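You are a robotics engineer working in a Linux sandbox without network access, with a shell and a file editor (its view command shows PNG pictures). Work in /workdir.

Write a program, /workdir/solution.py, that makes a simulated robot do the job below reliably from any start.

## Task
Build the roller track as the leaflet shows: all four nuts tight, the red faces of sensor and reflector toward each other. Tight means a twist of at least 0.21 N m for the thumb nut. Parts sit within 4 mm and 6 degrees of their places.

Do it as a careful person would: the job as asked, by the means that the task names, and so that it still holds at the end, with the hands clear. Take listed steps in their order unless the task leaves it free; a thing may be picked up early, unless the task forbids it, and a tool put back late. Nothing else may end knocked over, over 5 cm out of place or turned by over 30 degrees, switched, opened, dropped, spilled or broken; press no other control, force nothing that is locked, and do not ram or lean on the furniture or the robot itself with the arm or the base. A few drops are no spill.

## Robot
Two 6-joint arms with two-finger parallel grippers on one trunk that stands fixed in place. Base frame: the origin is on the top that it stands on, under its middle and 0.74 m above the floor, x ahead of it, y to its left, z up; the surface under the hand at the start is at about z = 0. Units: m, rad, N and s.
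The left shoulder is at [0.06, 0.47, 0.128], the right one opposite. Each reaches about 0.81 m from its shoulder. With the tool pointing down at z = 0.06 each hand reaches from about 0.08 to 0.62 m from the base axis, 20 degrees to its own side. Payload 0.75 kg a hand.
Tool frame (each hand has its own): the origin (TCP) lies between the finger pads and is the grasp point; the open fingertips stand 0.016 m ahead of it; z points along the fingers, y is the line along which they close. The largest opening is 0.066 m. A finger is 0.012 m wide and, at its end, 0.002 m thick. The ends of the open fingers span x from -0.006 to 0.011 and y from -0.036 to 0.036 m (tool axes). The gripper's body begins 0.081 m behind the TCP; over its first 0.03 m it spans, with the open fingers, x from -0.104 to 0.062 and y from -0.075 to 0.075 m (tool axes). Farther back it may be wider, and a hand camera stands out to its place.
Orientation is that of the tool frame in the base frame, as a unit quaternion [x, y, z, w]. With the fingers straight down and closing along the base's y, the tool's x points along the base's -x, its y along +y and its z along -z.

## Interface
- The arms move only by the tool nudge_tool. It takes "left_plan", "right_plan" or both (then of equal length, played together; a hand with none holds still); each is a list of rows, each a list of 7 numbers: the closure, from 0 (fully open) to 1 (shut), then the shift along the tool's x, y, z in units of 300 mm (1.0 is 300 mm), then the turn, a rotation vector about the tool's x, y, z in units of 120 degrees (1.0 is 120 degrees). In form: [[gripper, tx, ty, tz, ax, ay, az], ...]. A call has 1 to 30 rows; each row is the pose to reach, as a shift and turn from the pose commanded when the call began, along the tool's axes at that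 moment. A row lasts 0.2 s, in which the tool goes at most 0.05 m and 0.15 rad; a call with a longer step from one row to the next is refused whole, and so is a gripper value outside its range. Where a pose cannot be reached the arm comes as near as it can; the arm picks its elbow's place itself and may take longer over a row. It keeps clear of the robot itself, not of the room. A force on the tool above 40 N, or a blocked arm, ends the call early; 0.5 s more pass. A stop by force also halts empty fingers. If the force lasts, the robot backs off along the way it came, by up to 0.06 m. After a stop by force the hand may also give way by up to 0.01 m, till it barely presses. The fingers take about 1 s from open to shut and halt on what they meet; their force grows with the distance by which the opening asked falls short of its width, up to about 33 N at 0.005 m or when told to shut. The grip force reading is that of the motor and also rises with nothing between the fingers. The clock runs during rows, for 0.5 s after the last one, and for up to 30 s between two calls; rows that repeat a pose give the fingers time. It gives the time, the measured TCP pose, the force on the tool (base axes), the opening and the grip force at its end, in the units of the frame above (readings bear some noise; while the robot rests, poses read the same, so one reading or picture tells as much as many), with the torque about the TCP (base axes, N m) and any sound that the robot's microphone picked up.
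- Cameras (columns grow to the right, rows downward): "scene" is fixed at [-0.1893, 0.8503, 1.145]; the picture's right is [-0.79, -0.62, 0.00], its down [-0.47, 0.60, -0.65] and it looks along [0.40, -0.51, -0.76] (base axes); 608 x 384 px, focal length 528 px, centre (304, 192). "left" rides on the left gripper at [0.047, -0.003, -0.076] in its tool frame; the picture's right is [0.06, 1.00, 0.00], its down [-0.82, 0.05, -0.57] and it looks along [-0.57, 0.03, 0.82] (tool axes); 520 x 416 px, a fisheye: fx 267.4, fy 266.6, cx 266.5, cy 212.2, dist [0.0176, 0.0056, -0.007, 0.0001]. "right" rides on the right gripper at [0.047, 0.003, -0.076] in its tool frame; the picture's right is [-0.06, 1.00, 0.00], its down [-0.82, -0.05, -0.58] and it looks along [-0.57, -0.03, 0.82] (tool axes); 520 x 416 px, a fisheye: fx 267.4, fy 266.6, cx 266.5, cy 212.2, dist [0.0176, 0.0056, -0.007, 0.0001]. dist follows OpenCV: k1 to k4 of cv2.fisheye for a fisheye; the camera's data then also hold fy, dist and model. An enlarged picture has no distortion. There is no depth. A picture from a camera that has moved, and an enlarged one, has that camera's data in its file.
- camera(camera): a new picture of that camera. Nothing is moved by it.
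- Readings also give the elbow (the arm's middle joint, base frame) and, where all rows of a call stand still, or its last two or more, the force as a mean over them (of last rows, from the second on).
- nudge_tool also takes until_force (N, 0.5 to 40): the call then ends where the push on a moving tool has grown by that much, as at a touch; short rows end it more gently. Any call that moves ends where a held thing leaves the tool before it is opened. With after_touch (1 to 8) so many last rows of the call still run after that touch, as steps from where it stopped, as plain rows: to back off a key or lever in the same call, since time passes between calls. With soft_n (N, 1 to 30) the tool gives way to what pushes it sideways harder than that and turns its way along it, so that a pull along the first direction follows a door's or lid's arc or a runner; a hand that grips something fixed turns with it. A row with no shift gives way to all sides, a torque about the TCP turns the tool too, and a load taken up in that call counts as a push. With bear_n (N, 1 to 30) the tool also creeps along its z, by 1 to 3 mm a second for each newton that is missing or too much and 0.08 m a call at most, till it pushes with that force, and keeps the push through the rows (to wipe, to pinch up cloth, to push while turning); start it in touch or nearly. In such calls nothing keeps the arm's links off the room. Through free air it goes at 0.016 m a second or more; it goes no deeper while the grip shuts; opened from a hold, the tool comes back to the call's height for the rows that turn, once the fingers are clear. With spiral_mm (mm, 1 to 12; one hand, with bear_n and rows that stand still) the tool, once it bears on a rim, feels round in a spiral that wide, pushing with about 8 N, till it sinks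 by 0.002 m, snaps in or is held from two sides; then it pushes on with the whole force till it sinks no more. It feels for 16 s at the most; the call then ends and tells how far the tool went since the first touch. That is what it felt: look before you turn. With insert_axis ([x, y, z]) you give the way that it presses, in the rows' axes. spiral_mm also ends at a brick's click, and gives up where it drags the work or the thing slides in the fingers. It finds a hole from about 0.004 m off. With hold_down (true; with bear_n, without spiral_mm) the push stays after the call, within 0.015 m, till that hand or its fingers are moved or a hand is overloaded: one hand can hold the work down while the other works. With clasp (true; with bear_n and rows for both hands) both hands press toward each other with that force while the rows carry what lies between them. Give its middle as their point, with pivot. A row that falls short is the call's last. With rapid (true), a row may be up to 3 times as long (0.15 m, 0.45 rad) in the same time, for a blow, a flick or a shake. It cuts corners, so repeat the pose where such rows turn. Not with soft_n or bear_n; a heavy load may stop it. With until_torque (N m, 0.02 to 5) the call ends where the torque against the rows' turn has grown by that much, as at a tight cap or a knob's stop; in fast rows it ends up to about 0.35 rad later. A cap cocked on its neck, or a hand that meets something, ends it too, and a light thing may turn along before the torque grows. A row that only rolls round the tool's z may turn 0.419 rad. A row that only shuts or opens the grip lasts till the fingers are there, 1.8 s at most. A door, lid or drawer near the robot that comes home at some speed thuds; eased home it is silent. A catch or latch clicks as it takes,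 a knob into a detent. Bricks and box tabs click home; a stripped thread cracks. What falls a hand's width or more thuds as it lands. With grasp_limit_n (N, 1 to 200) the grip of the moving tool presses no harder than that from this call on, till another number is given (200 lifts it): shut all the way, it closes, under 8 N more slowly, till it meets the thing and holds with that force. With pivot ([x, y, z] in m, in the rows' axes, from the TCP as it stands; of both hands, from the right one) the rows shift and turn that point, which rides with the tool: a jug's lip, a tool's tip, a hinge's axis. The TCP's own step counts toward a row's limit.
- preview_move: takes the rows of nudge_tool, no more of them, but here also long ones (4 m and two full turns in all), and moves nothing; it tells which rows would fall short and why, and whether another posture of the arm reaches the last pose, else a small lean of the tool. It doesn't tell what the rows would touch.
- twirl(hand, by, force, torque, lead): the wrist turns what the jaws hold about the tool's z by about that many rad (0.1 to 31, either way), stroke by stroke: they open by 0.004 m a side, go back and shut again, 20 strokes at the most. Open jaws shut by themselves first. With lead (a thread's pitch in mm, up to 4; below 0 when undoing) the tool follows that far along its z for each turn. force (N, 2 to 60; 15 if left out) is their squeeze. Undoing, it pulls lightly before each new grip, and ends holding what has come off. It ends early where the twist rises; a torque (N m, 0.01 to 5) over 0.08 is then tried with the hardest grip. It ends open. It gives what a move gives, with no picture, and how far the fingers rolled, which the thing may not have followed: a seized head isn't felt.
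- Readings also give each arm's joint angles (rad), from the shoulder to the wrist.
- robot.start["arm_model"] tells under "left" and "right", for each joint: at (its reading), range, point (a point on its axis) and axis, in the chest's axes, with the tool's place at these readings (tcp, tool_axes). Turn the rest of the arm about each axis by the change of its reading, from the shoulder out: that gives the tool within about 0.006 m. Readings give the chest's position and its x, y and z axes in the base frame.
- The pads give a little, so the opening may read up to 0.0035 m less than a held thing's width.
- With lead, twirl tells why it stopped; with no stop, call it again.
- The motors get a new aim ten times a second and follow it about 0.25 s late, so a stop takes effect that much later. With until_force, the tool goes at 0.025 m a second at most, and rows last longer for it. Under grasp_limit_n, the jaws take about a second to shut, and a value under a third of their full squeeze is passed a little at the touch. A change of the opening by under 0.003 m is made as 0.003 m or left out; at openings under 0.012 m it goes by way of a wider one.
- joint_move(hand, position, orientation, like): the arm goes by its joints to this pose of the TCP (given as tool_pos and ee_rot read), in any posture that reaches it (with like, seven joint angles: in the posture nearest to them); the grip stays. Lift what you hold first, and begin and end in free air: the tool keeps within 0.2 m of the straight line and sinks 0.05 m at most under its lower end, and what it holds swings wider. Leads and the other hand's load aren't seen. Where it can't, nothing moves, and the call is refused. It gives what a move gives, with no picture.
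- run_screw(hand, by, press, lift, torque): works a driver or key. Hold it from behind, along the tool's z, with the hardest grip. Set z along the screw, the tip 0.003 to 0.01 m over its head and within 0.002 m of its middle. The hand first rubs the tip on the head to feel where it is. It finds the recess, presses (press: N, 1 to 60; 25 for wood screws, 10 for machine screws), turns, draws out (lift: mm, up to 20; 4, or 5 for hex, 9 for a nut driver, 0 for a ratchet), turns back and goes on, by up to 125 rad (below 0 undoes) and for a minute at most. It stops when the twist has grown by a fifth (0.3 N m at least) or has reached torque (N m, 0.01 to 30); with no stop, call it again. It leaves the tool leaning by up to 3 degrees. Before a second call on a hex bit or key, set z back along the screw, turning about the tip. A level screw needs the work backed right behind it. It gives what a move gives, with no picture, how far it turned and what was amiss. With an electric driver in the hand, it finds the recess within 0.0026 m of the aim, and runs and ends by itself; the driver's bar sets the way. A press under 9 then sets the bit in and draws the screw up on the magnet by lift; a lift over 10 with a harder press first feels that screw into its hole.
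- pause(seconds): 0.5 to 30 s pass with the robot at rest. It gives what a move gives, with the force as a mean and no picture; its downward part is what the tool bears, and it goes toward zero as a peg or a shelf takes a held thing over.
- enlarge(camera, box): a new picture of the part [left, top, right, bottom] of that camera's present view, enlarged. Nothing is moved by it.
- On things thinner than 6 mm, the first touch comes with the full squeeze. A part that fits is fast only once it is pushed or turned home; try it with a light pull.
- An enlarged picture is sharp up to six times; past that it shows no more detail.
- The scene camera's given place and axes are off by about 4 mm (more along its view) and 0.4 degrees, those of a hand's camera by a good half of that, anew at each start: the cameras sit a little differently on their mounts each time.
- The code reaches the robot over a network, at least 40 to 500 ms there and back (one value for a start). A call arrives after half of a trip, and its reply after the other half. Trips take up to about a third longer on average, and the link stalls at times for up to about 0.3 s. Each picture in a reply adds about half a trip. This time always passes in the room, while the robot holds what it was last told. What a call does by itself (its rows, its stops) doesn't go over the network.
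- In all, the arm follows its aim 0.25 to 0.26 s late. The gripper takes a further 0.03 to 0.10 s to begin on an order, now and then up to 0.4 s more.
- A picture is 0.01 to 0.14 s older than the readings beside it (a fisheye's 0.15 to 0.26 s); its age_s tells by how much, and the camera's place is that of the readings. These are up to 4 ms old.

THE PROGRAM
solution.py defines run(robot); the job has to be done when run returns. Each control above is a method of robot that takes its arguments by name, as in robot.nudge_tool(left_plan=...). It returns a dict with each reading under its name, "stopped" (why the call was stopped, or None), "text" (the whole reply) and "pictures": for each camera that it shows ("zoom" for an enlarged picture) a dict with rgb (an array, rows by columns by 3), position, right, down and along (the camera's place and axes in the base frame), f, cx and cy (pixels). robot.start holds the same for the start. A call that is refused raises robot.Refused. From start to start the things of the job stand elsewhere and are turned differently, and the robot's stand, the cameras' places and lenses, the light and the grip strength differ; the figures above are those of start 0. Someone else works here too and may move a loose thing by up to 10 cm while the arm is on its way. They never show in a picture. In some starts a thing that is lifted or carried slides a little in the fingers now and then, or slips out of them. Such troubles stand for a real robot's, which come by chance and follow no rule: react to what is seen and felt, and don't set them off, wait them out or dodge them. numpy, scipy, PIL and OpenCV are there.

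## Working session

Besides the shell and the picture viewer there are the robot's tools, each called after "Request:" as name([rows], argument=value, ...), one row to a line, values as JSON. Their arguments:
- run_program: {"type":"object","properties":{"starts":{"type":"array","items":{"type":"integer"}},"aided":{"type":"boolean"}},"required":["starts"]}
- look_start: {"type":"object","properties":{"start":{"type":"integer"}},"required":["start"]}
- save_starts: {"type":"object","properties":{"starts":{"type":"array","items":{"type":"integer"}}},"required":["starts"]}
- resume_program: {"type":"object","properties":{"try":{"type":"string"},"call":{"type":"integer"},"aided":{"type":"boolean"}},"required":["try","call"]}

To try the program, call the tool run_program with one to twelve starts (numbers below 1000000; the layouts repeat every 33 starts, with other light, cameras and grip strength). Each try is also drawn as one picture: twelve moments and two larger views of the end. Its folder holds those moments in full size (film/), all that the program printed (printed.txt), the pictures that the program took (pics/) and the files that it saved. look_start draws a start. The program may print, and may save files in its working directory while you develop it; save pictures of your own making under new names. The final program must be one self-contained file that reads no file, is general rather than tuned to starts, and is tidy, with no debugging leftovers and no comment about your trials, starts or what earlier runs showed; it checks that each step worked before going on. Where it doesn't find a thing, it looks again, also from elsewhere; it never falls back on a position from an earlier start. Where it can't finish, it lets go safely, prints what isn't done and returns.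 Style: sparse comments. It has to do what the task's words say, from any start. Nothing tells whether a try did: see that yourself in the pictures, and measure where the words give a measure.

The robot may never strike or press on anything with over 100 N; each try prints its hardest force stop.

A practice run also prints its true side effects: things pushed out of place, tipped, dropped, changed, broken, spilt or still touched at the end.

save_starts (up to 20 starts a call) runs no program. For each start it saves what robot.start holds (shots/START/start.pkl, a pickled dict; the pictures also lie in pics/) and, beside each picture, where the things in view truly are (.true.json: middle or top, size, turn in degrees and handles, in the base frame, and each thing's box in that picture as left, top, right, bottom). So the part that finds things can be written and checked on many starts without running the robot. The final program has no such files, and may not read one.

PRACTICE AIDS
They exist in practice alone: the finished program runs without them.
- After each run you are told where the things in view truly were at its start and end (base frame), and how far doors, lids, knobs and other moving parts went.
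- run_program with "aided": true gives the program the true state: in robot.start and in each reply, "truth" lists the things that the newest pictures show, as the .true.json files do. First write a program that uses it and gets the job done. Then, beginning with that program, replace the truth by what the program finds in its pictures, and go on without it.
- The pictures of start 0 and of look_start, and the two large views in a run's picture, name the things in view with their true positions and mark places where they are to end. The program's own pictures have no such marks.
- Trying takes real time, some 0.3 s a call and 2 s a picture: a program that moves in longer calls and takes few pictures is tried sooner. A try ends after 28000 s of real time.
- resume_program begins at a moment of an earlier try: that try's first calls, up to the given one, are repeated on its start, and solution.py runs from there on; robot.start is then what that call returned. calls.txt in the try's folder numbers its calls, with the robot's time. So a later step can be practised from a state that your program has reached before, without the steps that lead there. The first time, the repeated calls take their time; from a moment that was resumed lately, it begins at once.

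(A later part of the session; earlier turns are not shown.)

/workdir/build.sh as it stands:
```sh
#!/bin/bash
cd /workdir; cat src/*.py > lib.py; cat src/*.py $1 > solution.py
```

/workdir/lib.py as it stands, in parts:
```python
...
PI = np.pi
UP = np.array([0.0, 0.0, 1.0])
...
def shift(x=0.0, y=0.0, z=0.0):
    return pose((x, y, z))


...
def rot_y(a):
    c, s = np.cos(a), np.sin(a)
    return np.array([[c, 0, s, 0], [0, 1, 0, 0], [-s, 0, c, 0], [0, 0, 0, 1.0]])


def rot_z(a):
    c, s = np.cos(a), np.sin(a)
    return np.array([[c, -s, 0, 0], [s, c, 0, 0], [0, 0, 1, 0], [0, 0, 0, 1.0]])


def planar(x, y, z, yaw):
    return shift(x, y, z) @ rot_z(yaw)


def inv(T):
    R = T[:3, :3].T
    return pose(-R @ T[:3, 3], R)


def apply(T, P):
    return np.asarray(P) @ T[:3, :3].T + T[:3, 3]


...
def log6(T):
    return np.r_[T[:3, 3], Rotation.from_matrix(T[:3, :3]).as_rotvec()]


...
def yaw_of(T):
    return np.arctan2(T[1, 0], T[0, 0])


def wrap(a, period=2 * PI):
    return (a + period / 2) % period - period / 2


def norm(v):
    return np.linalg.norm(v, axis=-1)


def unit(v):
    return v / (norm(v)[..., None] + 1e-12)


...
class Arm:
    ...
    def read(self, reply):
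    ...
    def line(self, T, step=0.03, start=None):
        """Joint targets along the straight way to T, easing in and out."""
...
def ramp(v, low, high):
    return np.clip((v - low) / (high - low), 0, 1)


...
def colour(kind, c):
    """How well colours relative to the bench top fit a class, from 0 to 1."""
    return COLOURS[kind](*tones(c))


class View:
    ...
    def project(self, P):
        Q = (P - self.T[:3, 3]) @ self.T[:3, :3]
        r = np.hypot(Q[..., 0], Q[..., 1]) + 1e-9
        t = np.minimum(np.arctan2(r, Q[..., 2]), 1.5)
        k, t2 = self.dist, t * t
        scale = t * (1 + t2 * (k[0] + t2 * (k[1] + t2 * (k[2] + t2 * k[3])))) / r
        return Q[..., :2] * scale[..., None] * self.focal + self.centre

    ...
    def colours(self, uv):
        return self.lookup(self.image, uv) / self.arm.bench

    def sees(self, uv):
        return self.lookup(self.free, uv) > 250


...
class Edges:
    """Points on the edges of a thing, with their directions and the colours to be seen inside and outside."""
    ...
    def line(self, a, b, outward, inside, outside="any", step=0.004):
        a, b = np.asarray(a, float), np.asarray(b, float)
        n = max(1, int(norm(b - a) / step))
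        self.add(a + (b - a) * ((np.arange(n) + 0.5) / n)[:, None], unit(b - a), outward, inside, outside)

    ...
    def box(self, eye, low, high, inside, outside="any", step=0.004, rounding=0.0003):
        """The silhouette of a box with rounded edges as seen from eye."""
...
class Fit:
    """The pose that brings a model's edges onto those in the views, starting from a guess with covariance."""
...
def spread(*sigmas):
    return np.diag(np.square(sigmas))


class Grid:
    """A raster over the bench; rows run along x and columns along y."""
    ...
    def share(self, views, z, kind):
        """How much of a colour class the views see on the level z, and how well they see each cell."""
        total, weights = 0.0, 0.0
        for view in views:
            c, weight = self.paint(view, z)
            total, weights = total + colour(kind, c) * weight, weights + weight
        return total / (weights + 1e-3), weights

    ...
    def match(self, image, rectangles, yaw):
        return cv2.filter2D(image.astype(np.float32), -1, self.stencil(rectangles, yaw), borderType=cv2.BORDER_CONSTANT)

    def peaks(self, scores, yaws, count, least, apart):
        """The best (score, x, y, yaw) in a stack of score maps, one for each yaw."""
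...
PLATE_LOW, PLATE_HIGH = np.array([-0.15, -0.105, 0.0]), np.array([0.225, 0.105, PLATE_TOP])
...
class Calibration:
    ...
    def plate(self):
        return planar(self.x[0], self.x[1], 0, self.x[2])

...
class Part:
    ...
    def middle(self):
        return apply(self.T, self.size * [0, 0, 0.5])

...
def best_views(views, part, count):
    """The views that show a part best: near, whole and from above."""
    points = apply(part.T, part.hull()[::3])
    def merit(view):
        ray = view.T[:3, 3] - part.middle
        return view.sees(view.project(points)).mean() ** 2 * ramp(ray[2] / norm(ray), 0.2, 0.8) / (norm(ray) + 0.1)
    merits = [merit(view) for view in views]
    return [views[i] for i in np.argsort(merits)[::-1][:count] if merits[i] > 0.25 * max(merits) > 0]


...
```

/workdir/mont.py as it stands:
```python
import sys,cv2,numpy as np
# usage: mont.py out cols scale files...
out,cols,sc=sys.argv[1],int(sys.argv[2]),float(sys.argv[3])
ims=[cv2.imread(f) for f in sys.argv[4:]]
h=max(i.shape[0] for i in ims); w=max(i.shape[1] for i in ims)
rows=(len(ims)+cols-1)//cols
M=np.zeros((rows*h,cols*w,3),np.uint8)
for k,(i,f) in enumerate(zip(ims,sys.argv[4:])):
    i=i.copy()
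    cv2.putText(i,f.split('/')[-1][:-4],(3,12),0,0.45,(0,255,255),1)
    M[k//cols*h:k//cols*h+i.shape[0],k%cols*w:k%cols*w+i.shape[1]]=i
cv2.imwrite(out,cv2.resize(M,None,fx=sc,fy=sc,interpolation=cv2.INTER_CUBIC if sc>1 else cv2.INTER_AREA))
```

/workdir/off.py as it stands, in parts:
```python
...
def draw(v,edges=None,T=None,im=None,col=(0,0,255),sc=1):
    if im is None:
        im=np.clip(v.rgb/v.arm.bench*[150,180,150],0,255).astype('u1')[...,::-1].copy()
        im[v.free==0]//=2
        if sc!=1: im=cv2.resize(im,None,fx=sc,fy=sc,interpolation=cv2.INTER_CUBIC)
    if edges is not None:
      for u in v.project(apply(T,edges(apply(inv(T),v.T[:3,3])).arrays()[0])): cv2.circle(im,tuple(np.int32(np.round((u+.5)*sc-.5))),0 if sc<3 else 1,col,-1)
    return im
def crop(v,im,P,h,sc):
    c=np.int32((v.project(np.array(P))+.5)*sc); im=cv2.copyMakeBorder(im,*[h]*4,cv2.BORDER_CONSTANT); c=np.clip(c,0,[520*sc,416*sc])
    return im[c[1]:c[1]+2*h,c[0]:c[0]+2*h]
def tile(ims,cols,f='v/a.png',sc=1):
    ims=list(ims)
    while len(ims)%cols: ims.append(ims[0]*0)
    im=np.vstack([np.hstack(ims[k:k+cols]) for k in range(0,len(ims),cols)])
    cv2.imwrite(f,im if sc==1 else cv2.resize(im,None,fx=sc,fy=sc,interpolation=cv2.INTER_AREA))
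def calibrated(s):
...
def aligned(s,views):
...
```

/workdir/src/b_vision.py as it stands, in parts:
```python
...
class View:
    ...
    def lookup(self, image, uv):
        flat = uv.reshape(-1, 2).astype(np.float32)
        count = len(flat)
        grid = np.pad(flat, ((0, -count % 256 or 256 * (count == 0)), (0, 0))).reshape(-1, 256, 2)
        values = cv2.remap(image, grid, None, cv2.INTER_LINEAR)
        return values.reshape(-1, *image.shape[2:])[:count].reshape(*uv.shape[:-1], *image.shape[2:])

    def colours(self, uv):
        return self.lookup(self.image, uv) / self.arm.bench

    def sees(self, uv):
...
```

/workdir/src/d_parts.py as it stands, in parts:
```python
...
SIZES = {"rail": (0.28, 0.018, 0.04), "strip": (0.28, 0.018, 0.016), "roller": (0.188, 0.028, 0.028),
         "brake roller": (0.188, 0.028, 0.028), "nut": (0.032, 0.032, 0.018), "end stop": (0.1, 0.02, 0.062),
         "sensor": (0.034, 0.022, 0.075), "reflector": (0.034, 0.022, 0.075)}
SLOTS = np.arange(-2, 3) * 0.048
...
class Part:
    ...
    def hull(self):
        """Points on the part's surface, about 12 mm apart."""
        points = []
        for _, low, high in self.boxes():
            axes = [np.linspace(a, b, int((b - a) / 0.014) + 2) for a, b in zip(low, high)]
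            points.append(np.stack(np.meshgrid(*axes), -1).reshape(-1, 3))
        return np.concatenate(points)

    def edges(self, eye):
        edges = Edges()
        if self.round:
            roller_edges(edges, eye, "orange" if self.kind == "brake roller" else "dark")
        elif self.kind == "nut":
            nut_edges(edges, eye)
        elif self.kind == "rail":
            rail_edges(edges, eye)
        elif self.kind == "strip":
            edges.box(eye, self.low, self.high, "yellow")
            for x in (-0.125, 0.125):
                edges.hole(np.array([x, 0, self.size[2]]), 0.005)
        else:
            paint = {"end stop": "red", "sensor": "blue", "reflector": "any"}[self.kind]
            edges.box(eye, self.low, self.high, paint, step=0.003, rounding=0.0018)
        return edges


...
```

```bash
cd /workdir; cat > src/e_find.py <<'E'
# ------------------------------------------------------------ finding parts

# Colour class, the levels on which it shows, and the half length and half width of the coloured patch.
LOOKS = {"strip": ("yellow", (0.016,), 0.14, 0.009), "rail": ("white", (0.04,), 0.14, 0.009),
         "brake roller": ("orange", (0.02,), 0.073, 0.014), "end stop": ("red", (0.062,), 0.05, 0.01),
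         "sensor": ("blue", (0.075,), 0.017, 0.011), "reflector": ("white", (0.075,), 0.017, 0.011),
         "nut": ("black", (0.014,), 0.013, 0.013), "roller": ("steel", (0.027, 0.037), 0.073, 0.007)}
COUNTS = {"strip": 2, "rail": 2, "brake roller": 1, "end stop": 1, "sensor": 1, "reflector": 1, "nut": 4, "roller": 4}


def patch(length, width, gap=0.003, rim=0.006):
    a, b = length + gap, width + gap
    return [(-length, length, -0.8 * width, 0.8 * width, 1.0), (-length, length, b, b + rim, -0.3), (-length, length, -b - rim, -b, -0.3),
            (a, a + rim, -width, width, -0.25), (-a - rim, -a, -width, width, -0.25)]


def best_views(views, part, count):
    """The views that show a part best: near, whole and from above."""
    points = apply(part.T, part.hull())

    def merit(view):
        ray = view.T[:3, 3] - part.middle
        return view.sees(view.project(points)).mean() ** 2 * ramp(ray[2] / norm(ray), 0.2, 0.8) / (norm(ray) + 0.1)
    merits = [merit(view) for view in views]
    return [views[i] for i in np.argsort(merits)[::-1][:count] if merits[i] > 0.25 * max(merits) > 0]


def resting(part, distance, angle):
    """The covariance of a part that lies on something, its place known to about distance and angle."""
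    if part.round:
        return spread(distance, distance, 0.004, 1e-4, 0.04, angle)
    return spread(distance, distance, 0.0005, 0.002, 0.002, angle)


def face_red(part, views):
    """Turns the frame of a sensor or reflector so that its red face looks along +y. False if the views don't tell."""
    x, z = np.meshgrid(np.linspace(-0.01, 0.01, 4), np.linspace(0.02, 0.068, 9))
    evidence = 0.0
    for s in (1, -1):
        face = apply(part.T, np.c_[x.ravel(), np.full(x.size, 0.011 * s), z.ravel()])
        for view in views:
            uv = view.project(face)
            facing = unit(view.T[:3, 3] - part.middle) @ part.T[:3, 1] * s
            weight = ramp(facing, 0.15, 0.5) * view.sees(uv).mean() ** 2 * ramp(norm(view.T[:3, 3] - part.middle), 0.7, 0.3)
            evidence += s * weight * (ramp(colour("red", view.colours(uv)).mean(), 0.0, 0.12) - 0.25)
    if evidence < 0:
        part.T = part.T @ rot_z(PI)
    return abs(evidence) > 0.15


def detect(kind, views, grid, count, mask, boxes=()):
    """Up to count parts of a kind within the mask: patches of the right colour whose edges fit the part's shape."""
    paint, levels, length, width = LOOKS[kind]
    yaws = [0.0] if kind == "nut" else np.arange(0, PI, min(0.2, 0.007 / length))
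    shares = [grid.share(views, z, paint)[0] for z in levels]
    scores = [np.max([grid.match(share, patch(length, width), yaw) for share in shares], axis=0) * mask for yaw in yaws]
    found = []
    for score, x, y, yaw in grid.peaks(scores, yaws, count + 8, 0.12, (1.2 * length, 0.018)):
        part = Part(kind, planar(x, y, 0.006 if "roller" in kind else 0, yaw))
        near = best_views(views, part, 4)
        if not near or sum(p.belief > 0.55 for p in found) >= count:
            continue
        starts = [part.T]
        if kind == "nut":
            starts += [part.T @ rot_z(a) for a in (-0.35, 0.35)]
        if part.round:
            starts += [part.T @ shift(d, 0, z) for d in (-0.014, -0.007, 0, 0.007, 0.014) for z in (-0.005, 0.005)]
        prior = resting(part, 0.004, min(0.2, 0.004 / length))
        fit = max((Fit(near, part.edges, T, prior, (7, 4, 2.5), boxes) for T in starts), key=lambda f: f.score)
        part.T, part.belief = fit.T, score ** 0.25 * fit.score ** 0.75
        part.why = score, fit.score
        found.append(part)
    chosen = []
    for part in sorted(found, key=lambda p: -p.belief):
        if part.belief > 0.3 and len(chosen) < count and not any(part.overlaps(other) for other in chosen):
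            chosen.append(part)
    return chosen


# ----------------------------------------------------------------- the cell

LEAFLET_WIDTH, LEAFLET_DEPTH, LEAFLET_LEAN = 0.42, 0.2, np.radians(20)
CRADLE = np.array([0.115, 0.095])


def distances(points, boxes):
    """The signed distance of each point from each box (pose, low corner, high corner)."""
    T, low, high = (np.array([box[i] for box in boxes]) for i in range(3))
    local = (points[None] - T[:, None, :3, 3]) @ T[:, :3, :3]
    d = np.maximum(low[:, None] - local, local - high[:, None])
    return norm(np.maximum(d, 0)) + np.minimum(d.max(-1), 0)


def post(T, x, y, radius, top):
    return T @ shift(x, y), np.array([-radius, -radius, 0]), np.array([radius, radius, top])


class Cell:
    """What stands on and around the bench."""

    def __init__(self, plate):
        self.plate = plate
        self.grid = Grid((0.0, plate[1, 3] - 0.8), (0.85, plate[1, 3] + 0.8), 0.003)
        self.floor = np.zeros(self.grid.xy.shape[:2], np.float32)
        self.parts = []
        self.leaflet = self.cradle = None

    def see_floor(self, views):
        """Notes where any view shows the bare bench top."""
        for view in views:
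            c, weight = self.grid.paint(view, 0.0)
            self.floor = np.maximum(self.floor, cv2.blur(colour("bench", c) * (weight > 0.1), (2, 2)).astype(np.float32))

    def find_furniture(self, views):
        grid, (x, y) = self.grid, self.grid.xy.transpose(2, 0, 1)
        self.see_floor(views)
        half = LEAFLET_WIDTH / 2
        foot = [(0.003, 0.03, -half, half, -1.0), (0.03, 0.1, -half, half, -0.5), (-0.015, -0.003, -half, half, 0.6),
                (0.0, 0.06, half + 0.003, half + 0.03, 0.2), (0.0, 0.06, -half - 0.03, -half - 0.003, 0.2)]
        yaws = np.radians(np.arange(-12, 12.1, 1.5))
        behind = x > self.plate[0, 3] + 0.09
        for _, *place in grid.peaks([grid.match(self.floor, foot, a) * behind for a in yaws], yaws, 1, 0.4, (1, 1)):
            self.leaflet = planar(place[0], place[1], 0, place[2])
        a, b = CRADLE
        frame = [(-a, a, -b, b, -1.0), (-a, a, b, b + 0.015, 0.3), (-a, a, -b - 0.015, -b, 0.3), (a, a + 0.015, -b, b, 0.2), (-a - 0.015, -a, -b, b, 0.2)]
        black = grid.share(views, 0.006, "black")[0]
        yaws = -PI / 2 + np.radians(np.arange(-24, 24.1, 2))
        scores = [grid.match(self.floor, frame, t) * ramp(grid.match(black, frame[:1], t), -0.05, -0.25) for t in yaws]
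        for _, *place in grid.peaks(scores, yaws, 1, 0.5, (1, 1)):
            self.cradle = planar(place[0], place[1], 0, place[2])
        columns = y[0][(self.floor > 0.6).sum(0) > 25]
        self.sides = columns.min(), columns.max()
        self.wall = x[:, 0][(self.floor > 0.6).sum(1) > 25].max()

    def footprint(self, boxes, margin):
        """The cells within margin of the boxes, seen from above."""
        mask = np.zeros(self.floor.shape, np.uint8)
        for T, low, high in boxes:
            corners = apply(T, list(itertools.product(*zip(low - margin, high + margin))))
            cv2.fillConvexPoly(mask, cv2.convexHull(np.round((corners[:, :2] - self.grid.low) / self.grid.cell).astype(np.int32)[:, ::-1].copy()), 1)
        return mask > 0

    def furniture(self):
        boxes = [(self.plate, PLATE_LOW, PLATE_HIGH)]
        if self.leaflet is not None:
            half = LEAFLET_WIDTH / 2 + 0.005
            boxes += [(self.leaflet @ rot_y(LEAFLET_LEAN), np.array([-0.003, -half, 0]), np.array([LEAFLET_DEPTH, half, 0.3])),
                      (self.leaflet, np.array([-0.003, -half, 0]), np.array([LEAFLET_DEPTH, half, 0.025]))]
        if self.cradle is not None:
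            a, b = CRADLE
            boxes += [(self.cradle, np.array([-a, -b, 0]), np.array([a, b, 0.006]))]
            boxes += [(self.cradle @ shift(y=s * (b - 0.006)), np.array([-a, -0.006, 0]), np.array([a, 0.006, 0.027])) for s in (1, -1)]
        return boxes

    def find_clutter(self):
        """Large things that are no part of the job, such as bins, and all that lies off the bench."""
        unknown = (self.floor < 0.5) & ~self.footprint(self.furniture(), 0.012)
        self.clutter = cv2.morphologyEx(unknown.astype(np.uint8), cv2.MORPH_OPEN, np.ones((36, 36), np.uint8)) > 0

    def find_parts(self, views):
        for kind, count in COUNTS.items():
            taken = self.footprint([box for part in self.parts for box in part.boxes()], 0.003)
            mask = ~taken & ~self.clutter & ~self.footprint(self.furniture()[1:3] if self.leaflet is not None else [], 0.0)
            mask &= cv2.blur(self.floor, (3, 3)) < 0.7
            missing = count - sum(part.kind == kind for part in self.parts)
            if missing:
                self.parts += detect(kind, views, self.grid, missing, mask, [box for part in self.parts for box in part.boxes()])


E
python - <<'E'
f='/workdir/src/d_parts.py'; s=open(f).read()
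s=s.replace('''    def edges(self, eye):''','''    def overlaps(self, other):
        return distances(apply(self.T, self.hull()), other.boxes()).min() < -0.004 or norm(self.middle - other.middle) < 0.015

    def edges(self, eye):''')
open(f,'w').write(s)
E
cat > t22.py <<'E'
from off import *
import sys
ims=[]
for s in map(int,sys.argv[2:]):
    arms,views,C=calibrated(s); P=aligned(s,views); t=time.time()
    c=Cell(C.plate); c.find_furniture(views); c.find_clutter(); t1=time.time(); c.find_parts(views)
    y0=C.x[1]; o=[]
    for f in c.parts:
        sure=face_red(f,views) if f.kind in('sensor','reflector') else True
        e,p=min([(norm(p.middle-f.middle),p) for p in P if p.kind==f.kind],key=lambda x:x[0])
        a=np.degrees(wrap(yaw_of(p.T)-yaw_of(f.T)+(PI if f.kind=='sensor' else 0),PI/3 if f.kind=='nut' else 2*PI if f.kind in('sensor','reflector') else PI))
        if e>.0045 or abs(a)>4 or f.belief<.45 or not sure: o.append('%s b%.2f e%.0f %.0f°%s'%(f.kind,f.belief,e*1e3,a,'' if sure else ' unsure'))
    L=lambda T:'none' if T is None else '%.3f %.3f %.0f'%(T[0,3]-C.x[0],T[1,3]-y0,np.degrees(yaw_of(T)))
    print(s,len(c.parts),'leaf',L(c.leaflet),'cradle',L(c.cradle),'side %.2f wall %.2f t %.0f %.0f'%(c.sides[0]-y0,c.wall,t1-t,time.time()-t1),o,flush=True)
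    im=np.dstack([c.clutter*120,c.floor*200,c.footprint([b for p in c.parts for b in p.boxes()],0)*255+c.footprint(c.furniture(),0)*90]).clip(0,255).astype('u1')
    ims.append(im[::-1,::-1][:283,:533])
tile(ims,3,sys.argv[1])
E
./build.sh; python t22.py v/a.png 0 2 3 4 7 8 > v/o1 2>&1 & python t22.py v/b.png 9 10 12 13 15 16 > v/o2 2>&1; wait; cat v/o1 v/o2; python mont.py v/c.png 1 1 v/a.png v/b.png
```

```text
0 14 leaf 0.186 -0.071 2 cradle -0.078 -0.350 -96 side -0.64 wall 0.76 t 4 27 ['reflector b0.56 e2 -6°', 'nut b0.88 e82 0°', 'roller b0.40 e844 -8°', 'roller b0.36 e782 -13°']
2 14 leaf 0.163 -0.035 -2 cradle -0.041 -0.395 -98 side -0.64 wall 0.76 t 4 27 ['rail b0.38 e29 0°']
3 13 leaf 0.183 -0.035 0 cradle -0.012 -0.377 -90 side -0.64 wall 0.75 t 5 30 ['rail b0.35 e93 -0°']
4 14 leaf 0.171 -0.032 2 cradle -0.000 -0.362 -90 side -0.64 wall 0.70 t 5 36 ['roller b0.34 e740 -5°']
7 13 leaf 0.178 -0.053 -2 cradle -0.020 -0.353 -92 side -0.64 wall 0.75 t 5 35 []
8 16 leaf 0.165 -0.032 0 cradle -0.039 -0.362 -92 side -0.64 wall 0.75 t 5 30 ['rail b0.33 e664 2°', 'rail b0.33 e616 2°', 'roller b0.57 e19 0°', 'roller b0.45 e827 -12°', 'roller b0.35 e848 -13°']
9 14 leaf 0.397 0.559 2 cradle -0.011 -0.374 -90 side -0.64 wall 0.76 t 4 28 []
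10 14 leaf 0.182 -0.035 0 cradle -0.079 -0.404 -84 side -0.64 wall 0.74 t 4 29 ['rail b0.35 e494 -2°', 'sensor b0.85 e0 180° unsure', 'roller b0.34 e1048 -79°']
12 16 leaf 0.166 -0.116 -2 cradle -0.008 -0.410 -90 side -0.64 wall 0.76 t 5 34 ['rail b0.35 e481 -5°', 'rail b0.31 e671 -5°', 'nut b0.95 e172 -10°', 'nut b0.93 e130 6°', 'roller b0.38 e880 -30°', 'roller b0.34 e866 -27°']
13 15 leaf 0.182 -0.038 0 cradle -0.001 -0.389 -98 side -0.64 wall 0.75 t 5 35 ['rail b0.40 e454 4°', 'roller b0.42 e8 0°', 'roller b0.40 e884 -31°']
15 16 leaf 0.184 -0.035 0 cradle -0.050 -0.371 -100 side -0.63 wall 0.75 t 5 30 ['rail b0.40 e643 14°', 'rail b0.30 e184 -55°', 'roller b0.39 e684 -33°', 'roller b0.32 e740 -30°']
16 14 leaf 0.181 -0.002 -2 cradle -0.026 -0.362 -78 side -0.64 wall 0.70 t 5 32 ['brake roller b0.75 e6 0°']
```

View /workdir/v/c.png

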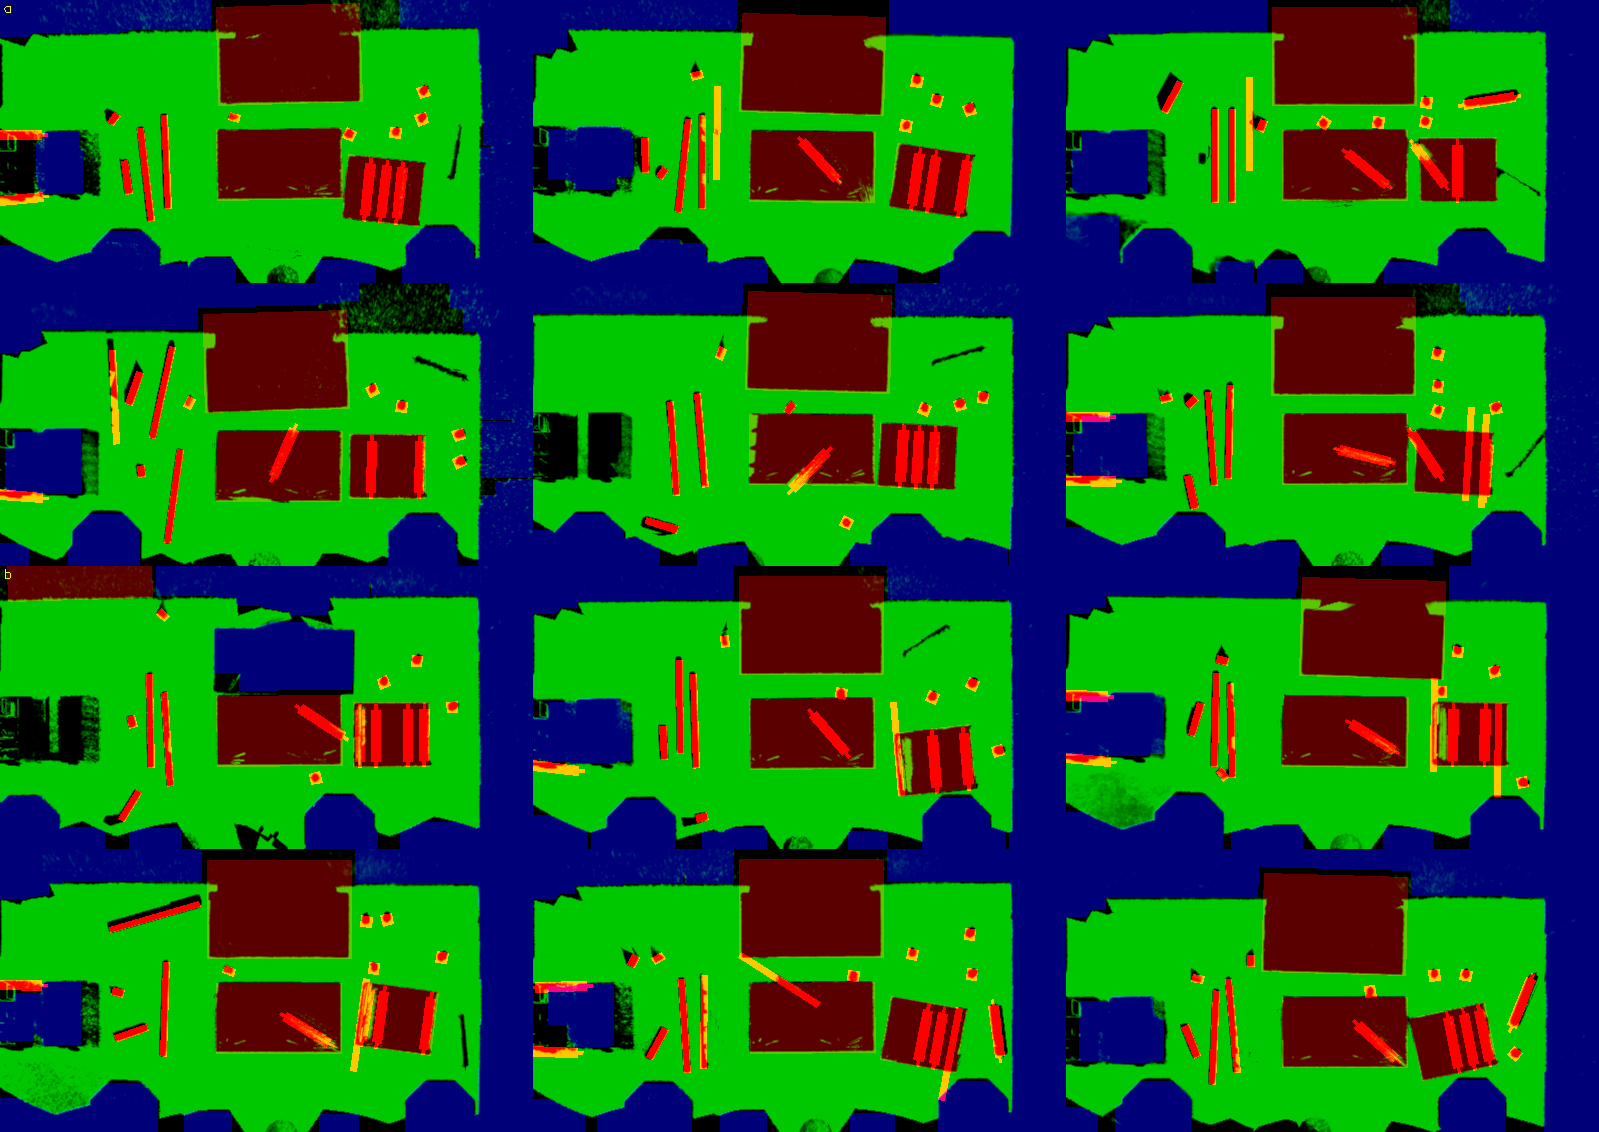

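```bash
cd /workdir; python - <<'E'
f='/workdir/src/e_find.py'; s=open(f).read()
a=s.index('    def see_floor'); b=s.index('    def find_furniture')
s=s[:a]+s[b:]
s=s.replace('''        self.see_floor(views)
''','''        self.floor = ramp(grid.share(views, 0.0, "bench")[0], 0.08, 0.35).astype(np.float32)
        flat = np.maximum(self.floor, self.footprint(self.furniture(), 0.004))
''')
s=s.replace('''behind = x > self.plate[0, 3] + 0.09''','''behind = (np.abs(x - self.plate[0, 3] - 0.2) < 0.1) & (np.abs(y - self.plate[1, 3]) < 0.35)''')
s=s.replace('''grid.match(self.floor, foot, a) * behind''','''grid.match(flat, foot, a) * behind''')
s=s.replace('''            mask &= cv2.blur(self.floor, (3, 3)) < 0.7
''','')
open(f,'w').write(s)
E
./build.sh; python t22.py v/a.png 0 2 3 4 7 8 > v/o1 2>&1 & python t22.py v/b.png 9 10 12 13 15 16 > v/o2 2>&1; wait; cat v/o1 v/o2; python mont.py v/c.png 1 1 v/a.png v/b.png
```

```text
0 16 leaf 0.186 -0.071 2 cradle -0.078 -0.353 -96 side -0.64 wall 0.76 t 5 24 ['reflector b0.56 e2 -6°', 'nut b0.88 e82 0°']
2 16 leaf 0.160 -0.035 -2 cradle -0.041 -0.398 -98 side -0.64 wall 0.76 t 2 20 []
3 16 leaf 0.180 -0.035 0 cradle -0.015 -0.377 -90 side -0.64 wall 0.75 t 4 24 ['reflector b0.32 e438 -173° unsure']
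4 16 leaf 0.168 -0.035 2 cradle -0.000 -0.362 -90 side -0.64 wall 0.70 t 3 19 []
7 15 leaf 0.178 -0.056 -2 cradle -0.020 -0.356 -92 side -0.64 wall 0.75 t 2 18 []
8 16 leaf 0.165 -0.038 0 cradle -0.039 -0.365 -94 side -0.64 wall 0.75 t 4 19 ['roller b0.45 e827 -12°']
9 16 leaf 0.109 -0.053 0 cradle -0.014 -0.377 -90 side -0.64 wall 0.75 t 5 23 []
10 16 leaf 0.182 -0.038 0 cradle -0.082 -0.404 -84 side -0.64 wall 0.74 t 2 15 ['sensor b0.85 e0 180° unsure', 'roller b0.40 e1 -1°']
12 16 leaf 0.163 -0.119 -2 cradle -0.008 -0.410 -90 side -0.64 wall 0.76 t 3 21 ['nut b0.95 e172 -10°', 'nut b0.93 e130 6°']
13 16 leaf 0.182 -0.038 0 cradle -0.001 -0.389 -98 side -0.64 wall 0.75 t 4 18 []
15 16 leaf 0.181 -0.038 0 cradle -0.050 -0.371 -100 side -0.64 wall 0.74 t 4 19 ['roller b0.54 e5 -1°']
16 16 leaf 0.178 -0.005 -2 cradle -0.029 -0.362 -78 side -0.64 wall 0.70 t 3 22 ['brake roller b0.75 e6 0°']
```

View /workdir/v/c.png

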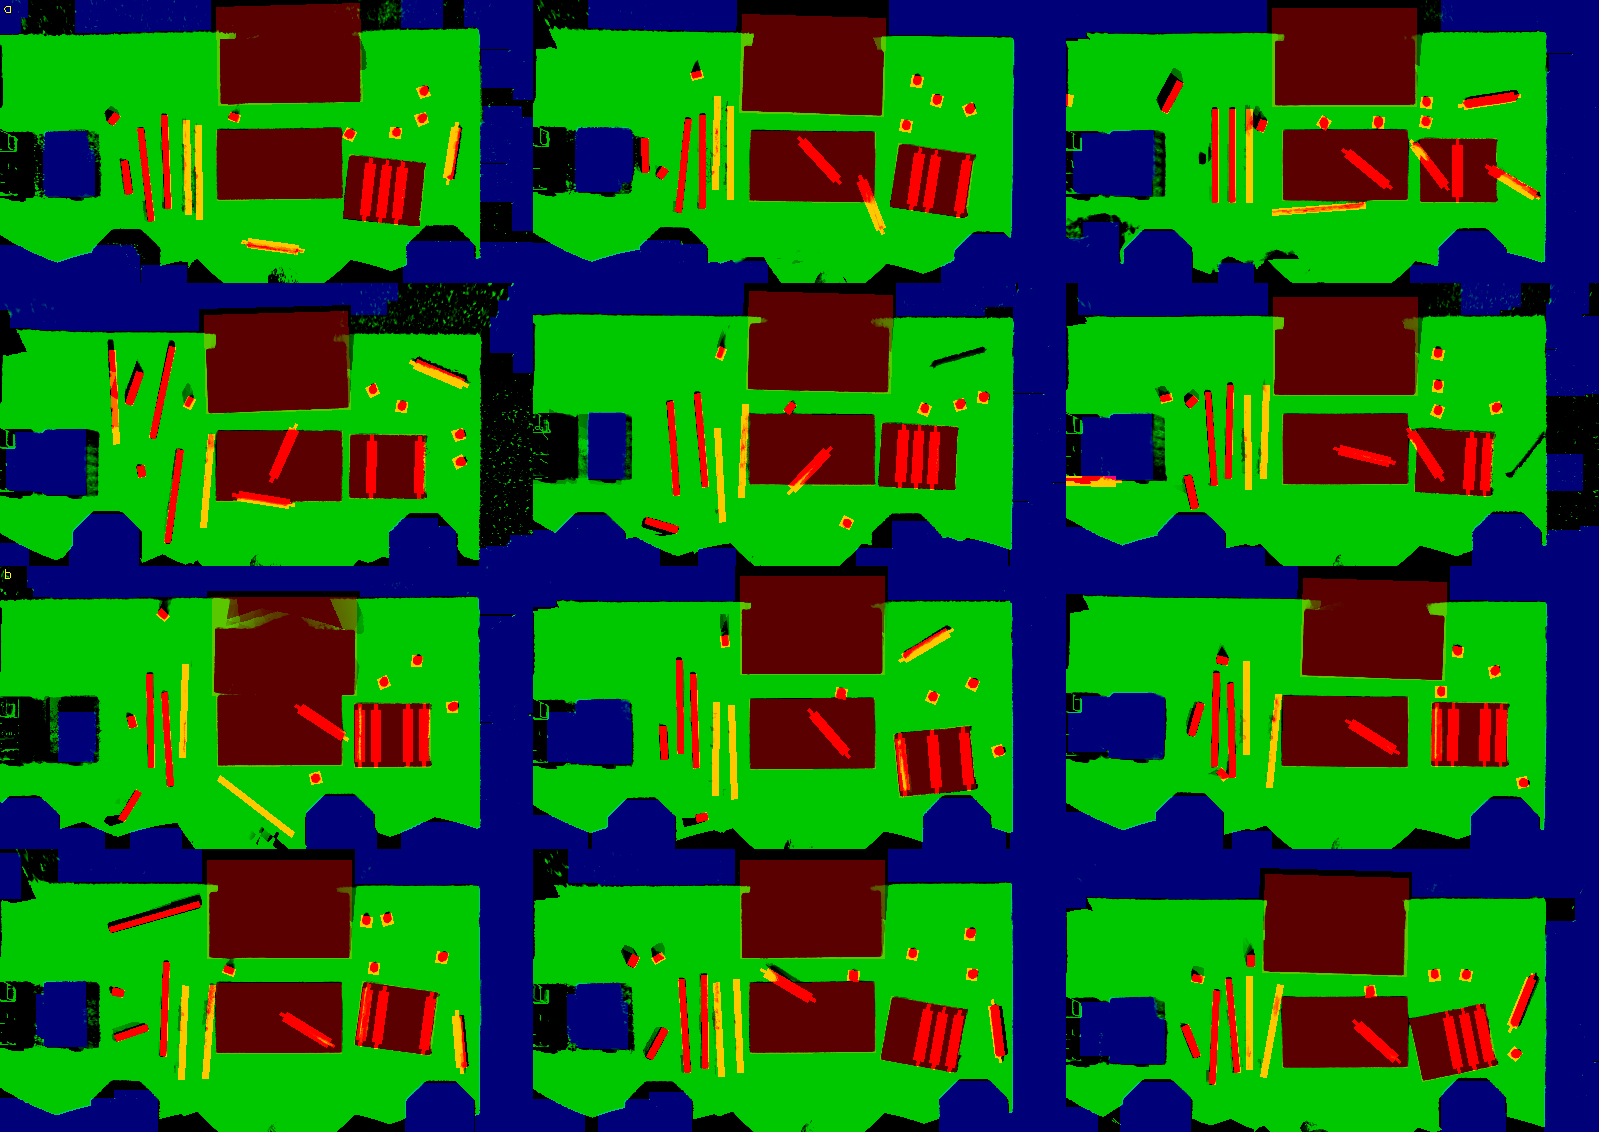

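```bash
cd /workdir; cat > t23.py <<'E'
from off import *
ims=[]
for s,x,idx in ((9,(.109,-.053,0),(3,16,17,18)),(12,(.163,-.119,-2),(6,11,16,17))):
    arms,views,C=calibrated(s); L=planar(C.x[0]+x[0],C.x[1]+x[1],0,np.radians(x[2]))
    e=Edges()
    for y in (-.21,.21): e.line((0,y,0),(0,y,.29),UP,'any',step=.006)
    e.line((0,-.21,.29),(0,.21,.29),UP,'any',step=.006);e.line((0,-.21,0),(0,.21,0),UP,'any',step=.006)
    for i in idx: ims.append(draw(views[i],lambda eye:e,L@rot_y(LEAFLET_LEAN)))
aligned
arms,views,C=calibrated(3); p=[p for p in aligned(3,views) if p.kind=='reflector'][0]
for v in best_views(views,p,4):
    im=cv2.resize(v.rgb[...,::-1],None,fx=4,fy=4,interpolation=cv2.INTER_CUBIC); draw(v,p.edges,p.T,im,sc=4); ims.append(cv2.copyMakeBorder(crop(v,im,p.middle,208,4),0,0,52,52,0))
tile(ims,4,sc=.8)
E
python t23.py
```

```text
(no output)
```

View /workdir/v/a.png

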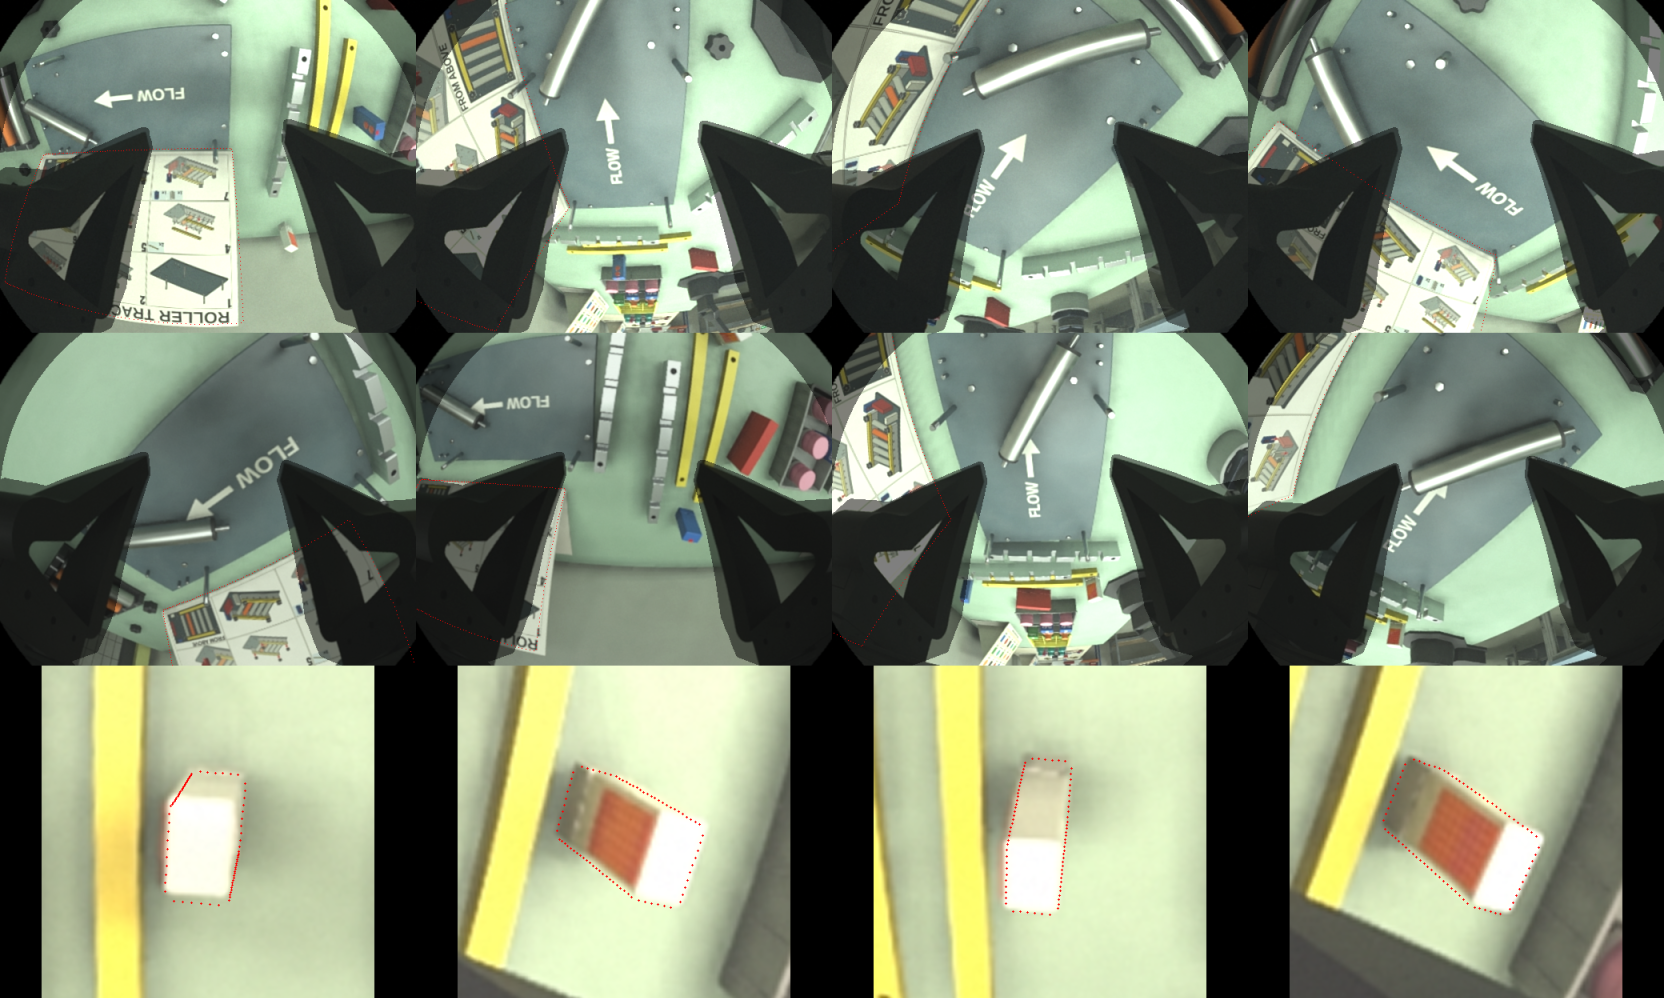

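```bash
cd /workdir; python - <<'E'
f='/workdir/src/b_vision.py'; s=open(f).read()
s=s.replace('''        return self.lookup(self.image, uv) / self.arm.bench
''','''        """Colours relative to the bench top. What is overexposed counts as white, whatever the camera's colour cast."""
        raw = self.lookup(self.image, uv)
        c, clipped = raw / self.arm.bench, ramp(raw.min(-1, keepdims=True), 235, 252)
        return c + clipped * (c.max(-1, keepdims=True) * np.float32([1, 0.9, 0.985]) - c)
''')
open(f,'w').write(s)
f='/workdir/src/e_find.py'; s=open(f).read()
a=s.index('# Colour class'); b=s.index('COUNTS')
s=s[:a]+'''# The patches by which a part is spotted from above: colour class, level, half length and half width.
LOOKS = {"strip": [("yellow", 0.016, 0.14, 0.009)], "rail": [("white", 0.04, 0.14, 0.009)],
         "brake roller": [("orange", 0.02, 0.073, 0.014)], "end stop": [("red", 0.062, 0.05, 0.01)],
         "sensor": [("blue", 0.075, 0.017, 0.011)], "reflector": [("white", 0.075, 0.017, 0.011)],
         "nut": [("black", 0.014, 0.013, 0.013)],
         "roller": [("steel", 0.037, 0.073, 0.007), ("steel", 0.027, 0.073, 0.007), ("grey", 0.02, 0.075, 0.012)]}
'''+s[b:]
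a=s.index('def detect'); b=s.index('# ----------------------------------------------------------------- the cell')
s=s[:a]+'''def detect(kind, views, grid, count, mask, boxes=()):
    """Up to count parts of a kind within the mask: patches of the right colour whose edges fit the part's shape."""
    found = []
    for paint, level, length, width in LOOKS[kind]:
        yaws = [0.0] if kind == "nut" else np.arange(0, PI, min(0.2, 0.007 / length))
        share = grid.share(views, level, paint)[0]
        scores = [grid.match(share, patch(length, width), yaw) * mask for yaw in yaws]
        for score, x, y, yaw in grid.peaks(scores, yaws, count + 5, 0.15, (1.2 * length, 0.018)):
            part = Part(kind, planar(x, y, max(0.0, level - 0.027) if "roller" in kind else 0, yaw))
            sure = [other for other in found if other.belief > 0.55]
            near = best_views(views, part, 4)
            if not near or len(sure) >= count or any(part.overlaps(other) for other in sure):
                continue
            starts = [part.T]
            if kind == "nut":
                starts += [part.T @ rot_z(a) for a in (-0.35, 0.35)]
            if part.round:
                starts += [part.T @ shift(d) for d in (-0.014, -0.007, 0.007, 0.014)]
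            prior = resting(part, 0.004, min(0.2, 0.004 / length))
            fit = max((Fit(near, part.edges, T, prior, (7, 4, 2.5), boxes) for T in starts), key=lambda f: f.score)
            part.T, part.belief = fit.T, score ** 0.3 * fit.score ** 0.7
            found.append(part)
    chosen = []
    for part in sorted(found, key=lambda p: -p.belief):
        if part.belief > 0.33 and len(chosen) < count and not any(part.overlaps(other) for other in chosen):
            chosen.append(part)
    return chosen


'''+s[b:]
s=s.replace('''            mask = ~taken & ~self.clutter & ~self.footprint(self.furniture()[1:3] if self.leaflet is not None else [], 0.0)
''','''            flat = np.maximum(self.floor, self.footprint(self.furniture(), 0.0) | taken)
            mask = ~taken & ~self.clutter & ~self.footprint(self.furniture()[1:3] if self.leaflet is not None else [], 0.0)
            mask = mask * ramp(cv2.blur(flat, (33, 33)), 0.35, 0.65)
''')
open(f,'w').write(s)
E
./build.sh; python t22.py v/a.png 0 2 3 4 7 8 1 5 6 > v/o1 2>&1 & python t22.py v/b.png 9 10 12 13 15 16 17 21 22 30 > v/o2 2>&1; wait; cat v/o1 v/o2 | sed 's/cradle.*wall//'
```

```text
0 16 leaf 0.186 -0.071 2  0.76 t 5 35 ['reflector b0.56 e2 -6°', 'nut b0.88 e82 0°', 'roller b0.50 e5 2°']
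2 15 leaf 0.160 -0.035 -2  0.76 t 5 26 []
3 16 leaf 0.180 -0.035 0  0.75 t 3 32 []
4 16 leaf 0.168 -0.035 2  0.70 t 5 35 []
7 16 leaf 0.178 -0.056 -2  0.75 t 4 27 []
8 16 leaf 0.165 -0.038 0  0.75 t 5 31 []
1 16 leaf 0.174 -0.053 -2  0.77 t 4 24 ['roller b0.58 e8 1°']
5 16 leaf 0.188 -0.056 0  0.75 t 4 24 []
6 16 leaf 0.181 -0.038 0  0.75 t 3 27 ['nut b0.91 e70 -23°', 'roller b0.52 e17 0°', 'roller b0.43 e2 0°']
9 16 leaf 0.109 -0.053 0  0.75 t 4 30 []
10 16 leaf 0.182 -0.038 0  0.74 t 5 31 ['sensor b0.84 e0 180° unsure']
12 16 leaf 0.163 -0.119 -2  0.76 t 5 26 ['nut b0.95 e172 -10°', 'nut b0.92 e130 6°']
13 16 leaf 0.182 -0.038 0  0.75 t 5 33 ['reflector b0.33 e680 -97° unsure']
15 16 leaf 0.181 -0.038 0  0.74 t 5 26 []
16 16 leaf 0.178 -0.005 -2  0.70 t 5 28 []
17 16 leaf 0.181 -0.038 0  0.76 t 4 26 ['reflector b0.73 e0 -1° unsure']
21 16 leaf 0.170 -0.017 6  0.75 t 4 23 ['nut b0.89 e1 5°', 'roller b0.60 e9 1°']
22 16 leaf 0.180 -0.035 0  0.83 t 4 27 ['reflector b0.94 e3 179° unsure', 'nut b0.82 e2 -7°', 'roller b0.43 e3 2°']
30 16 leaf 0.154 -0.050 7  0.76 t 4 29 ['nut b0.88 e1 -5°']
```

```bash
cd /workdir; cat > t24.py <<'E'
from off import *
ims=[]
for s,kind,idx in ((13,'reflector',0),(2,'roller',None)):
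    arms,views,C=calibrated(s); P=[p for p in aligned(s,views) if p.kind==kind]
    p=P[0] if idx==0 else min(P,key=lambda p:p.T[0,3])
    print(s,p.middle,[a.bench for a in arms])
    vs=best_views(views,p,4); f=Fit(vs,p.edges,p.T,resting(p,.004,.1)); print(f.score,log6(inv(p.T)@f.T)*1e3)
    for v in vs[:3]:
        im=cv2.resize(v.rgb[...,::-1],None,fx=2,fy=2,interpolation=cv2.INTER_CUBIC); draw(v,p.edges,p.T,im,sc=2); ims.append(crop(v,im,p.middle,150,2))
    g=Grid(p.middle[:2]-.15,p.middle[:2]+.15,.001)
    for paint,z,*_ in (LOOKS[kind]*3)[:3:2]: ims.append(np.uint8(np.dstack([g.share(views,z,paint)[0]]*3)[:300,:300]*255))
tile(ims,5)
E
python t24.py
```

```text
13 [0.5 0.2 0. ] [array([162.2, 188.8, 170. ], dtype=float32), array([138.1, 158.5, 140.2], dtype=float32)]
0.584359760483282 [ 0.1 -0.5 -0.  -0.2  0.  -1.3]
2 [ 0.2 -0.1  0. ] [array([128.3, 143.5, 124.5], dtype=float32), array([171.8, 189. , 165.2], dtype=float32)]
0.4879711053580776 [   1.2   -1.2   -2.    -0.  -116.    25.6]
```

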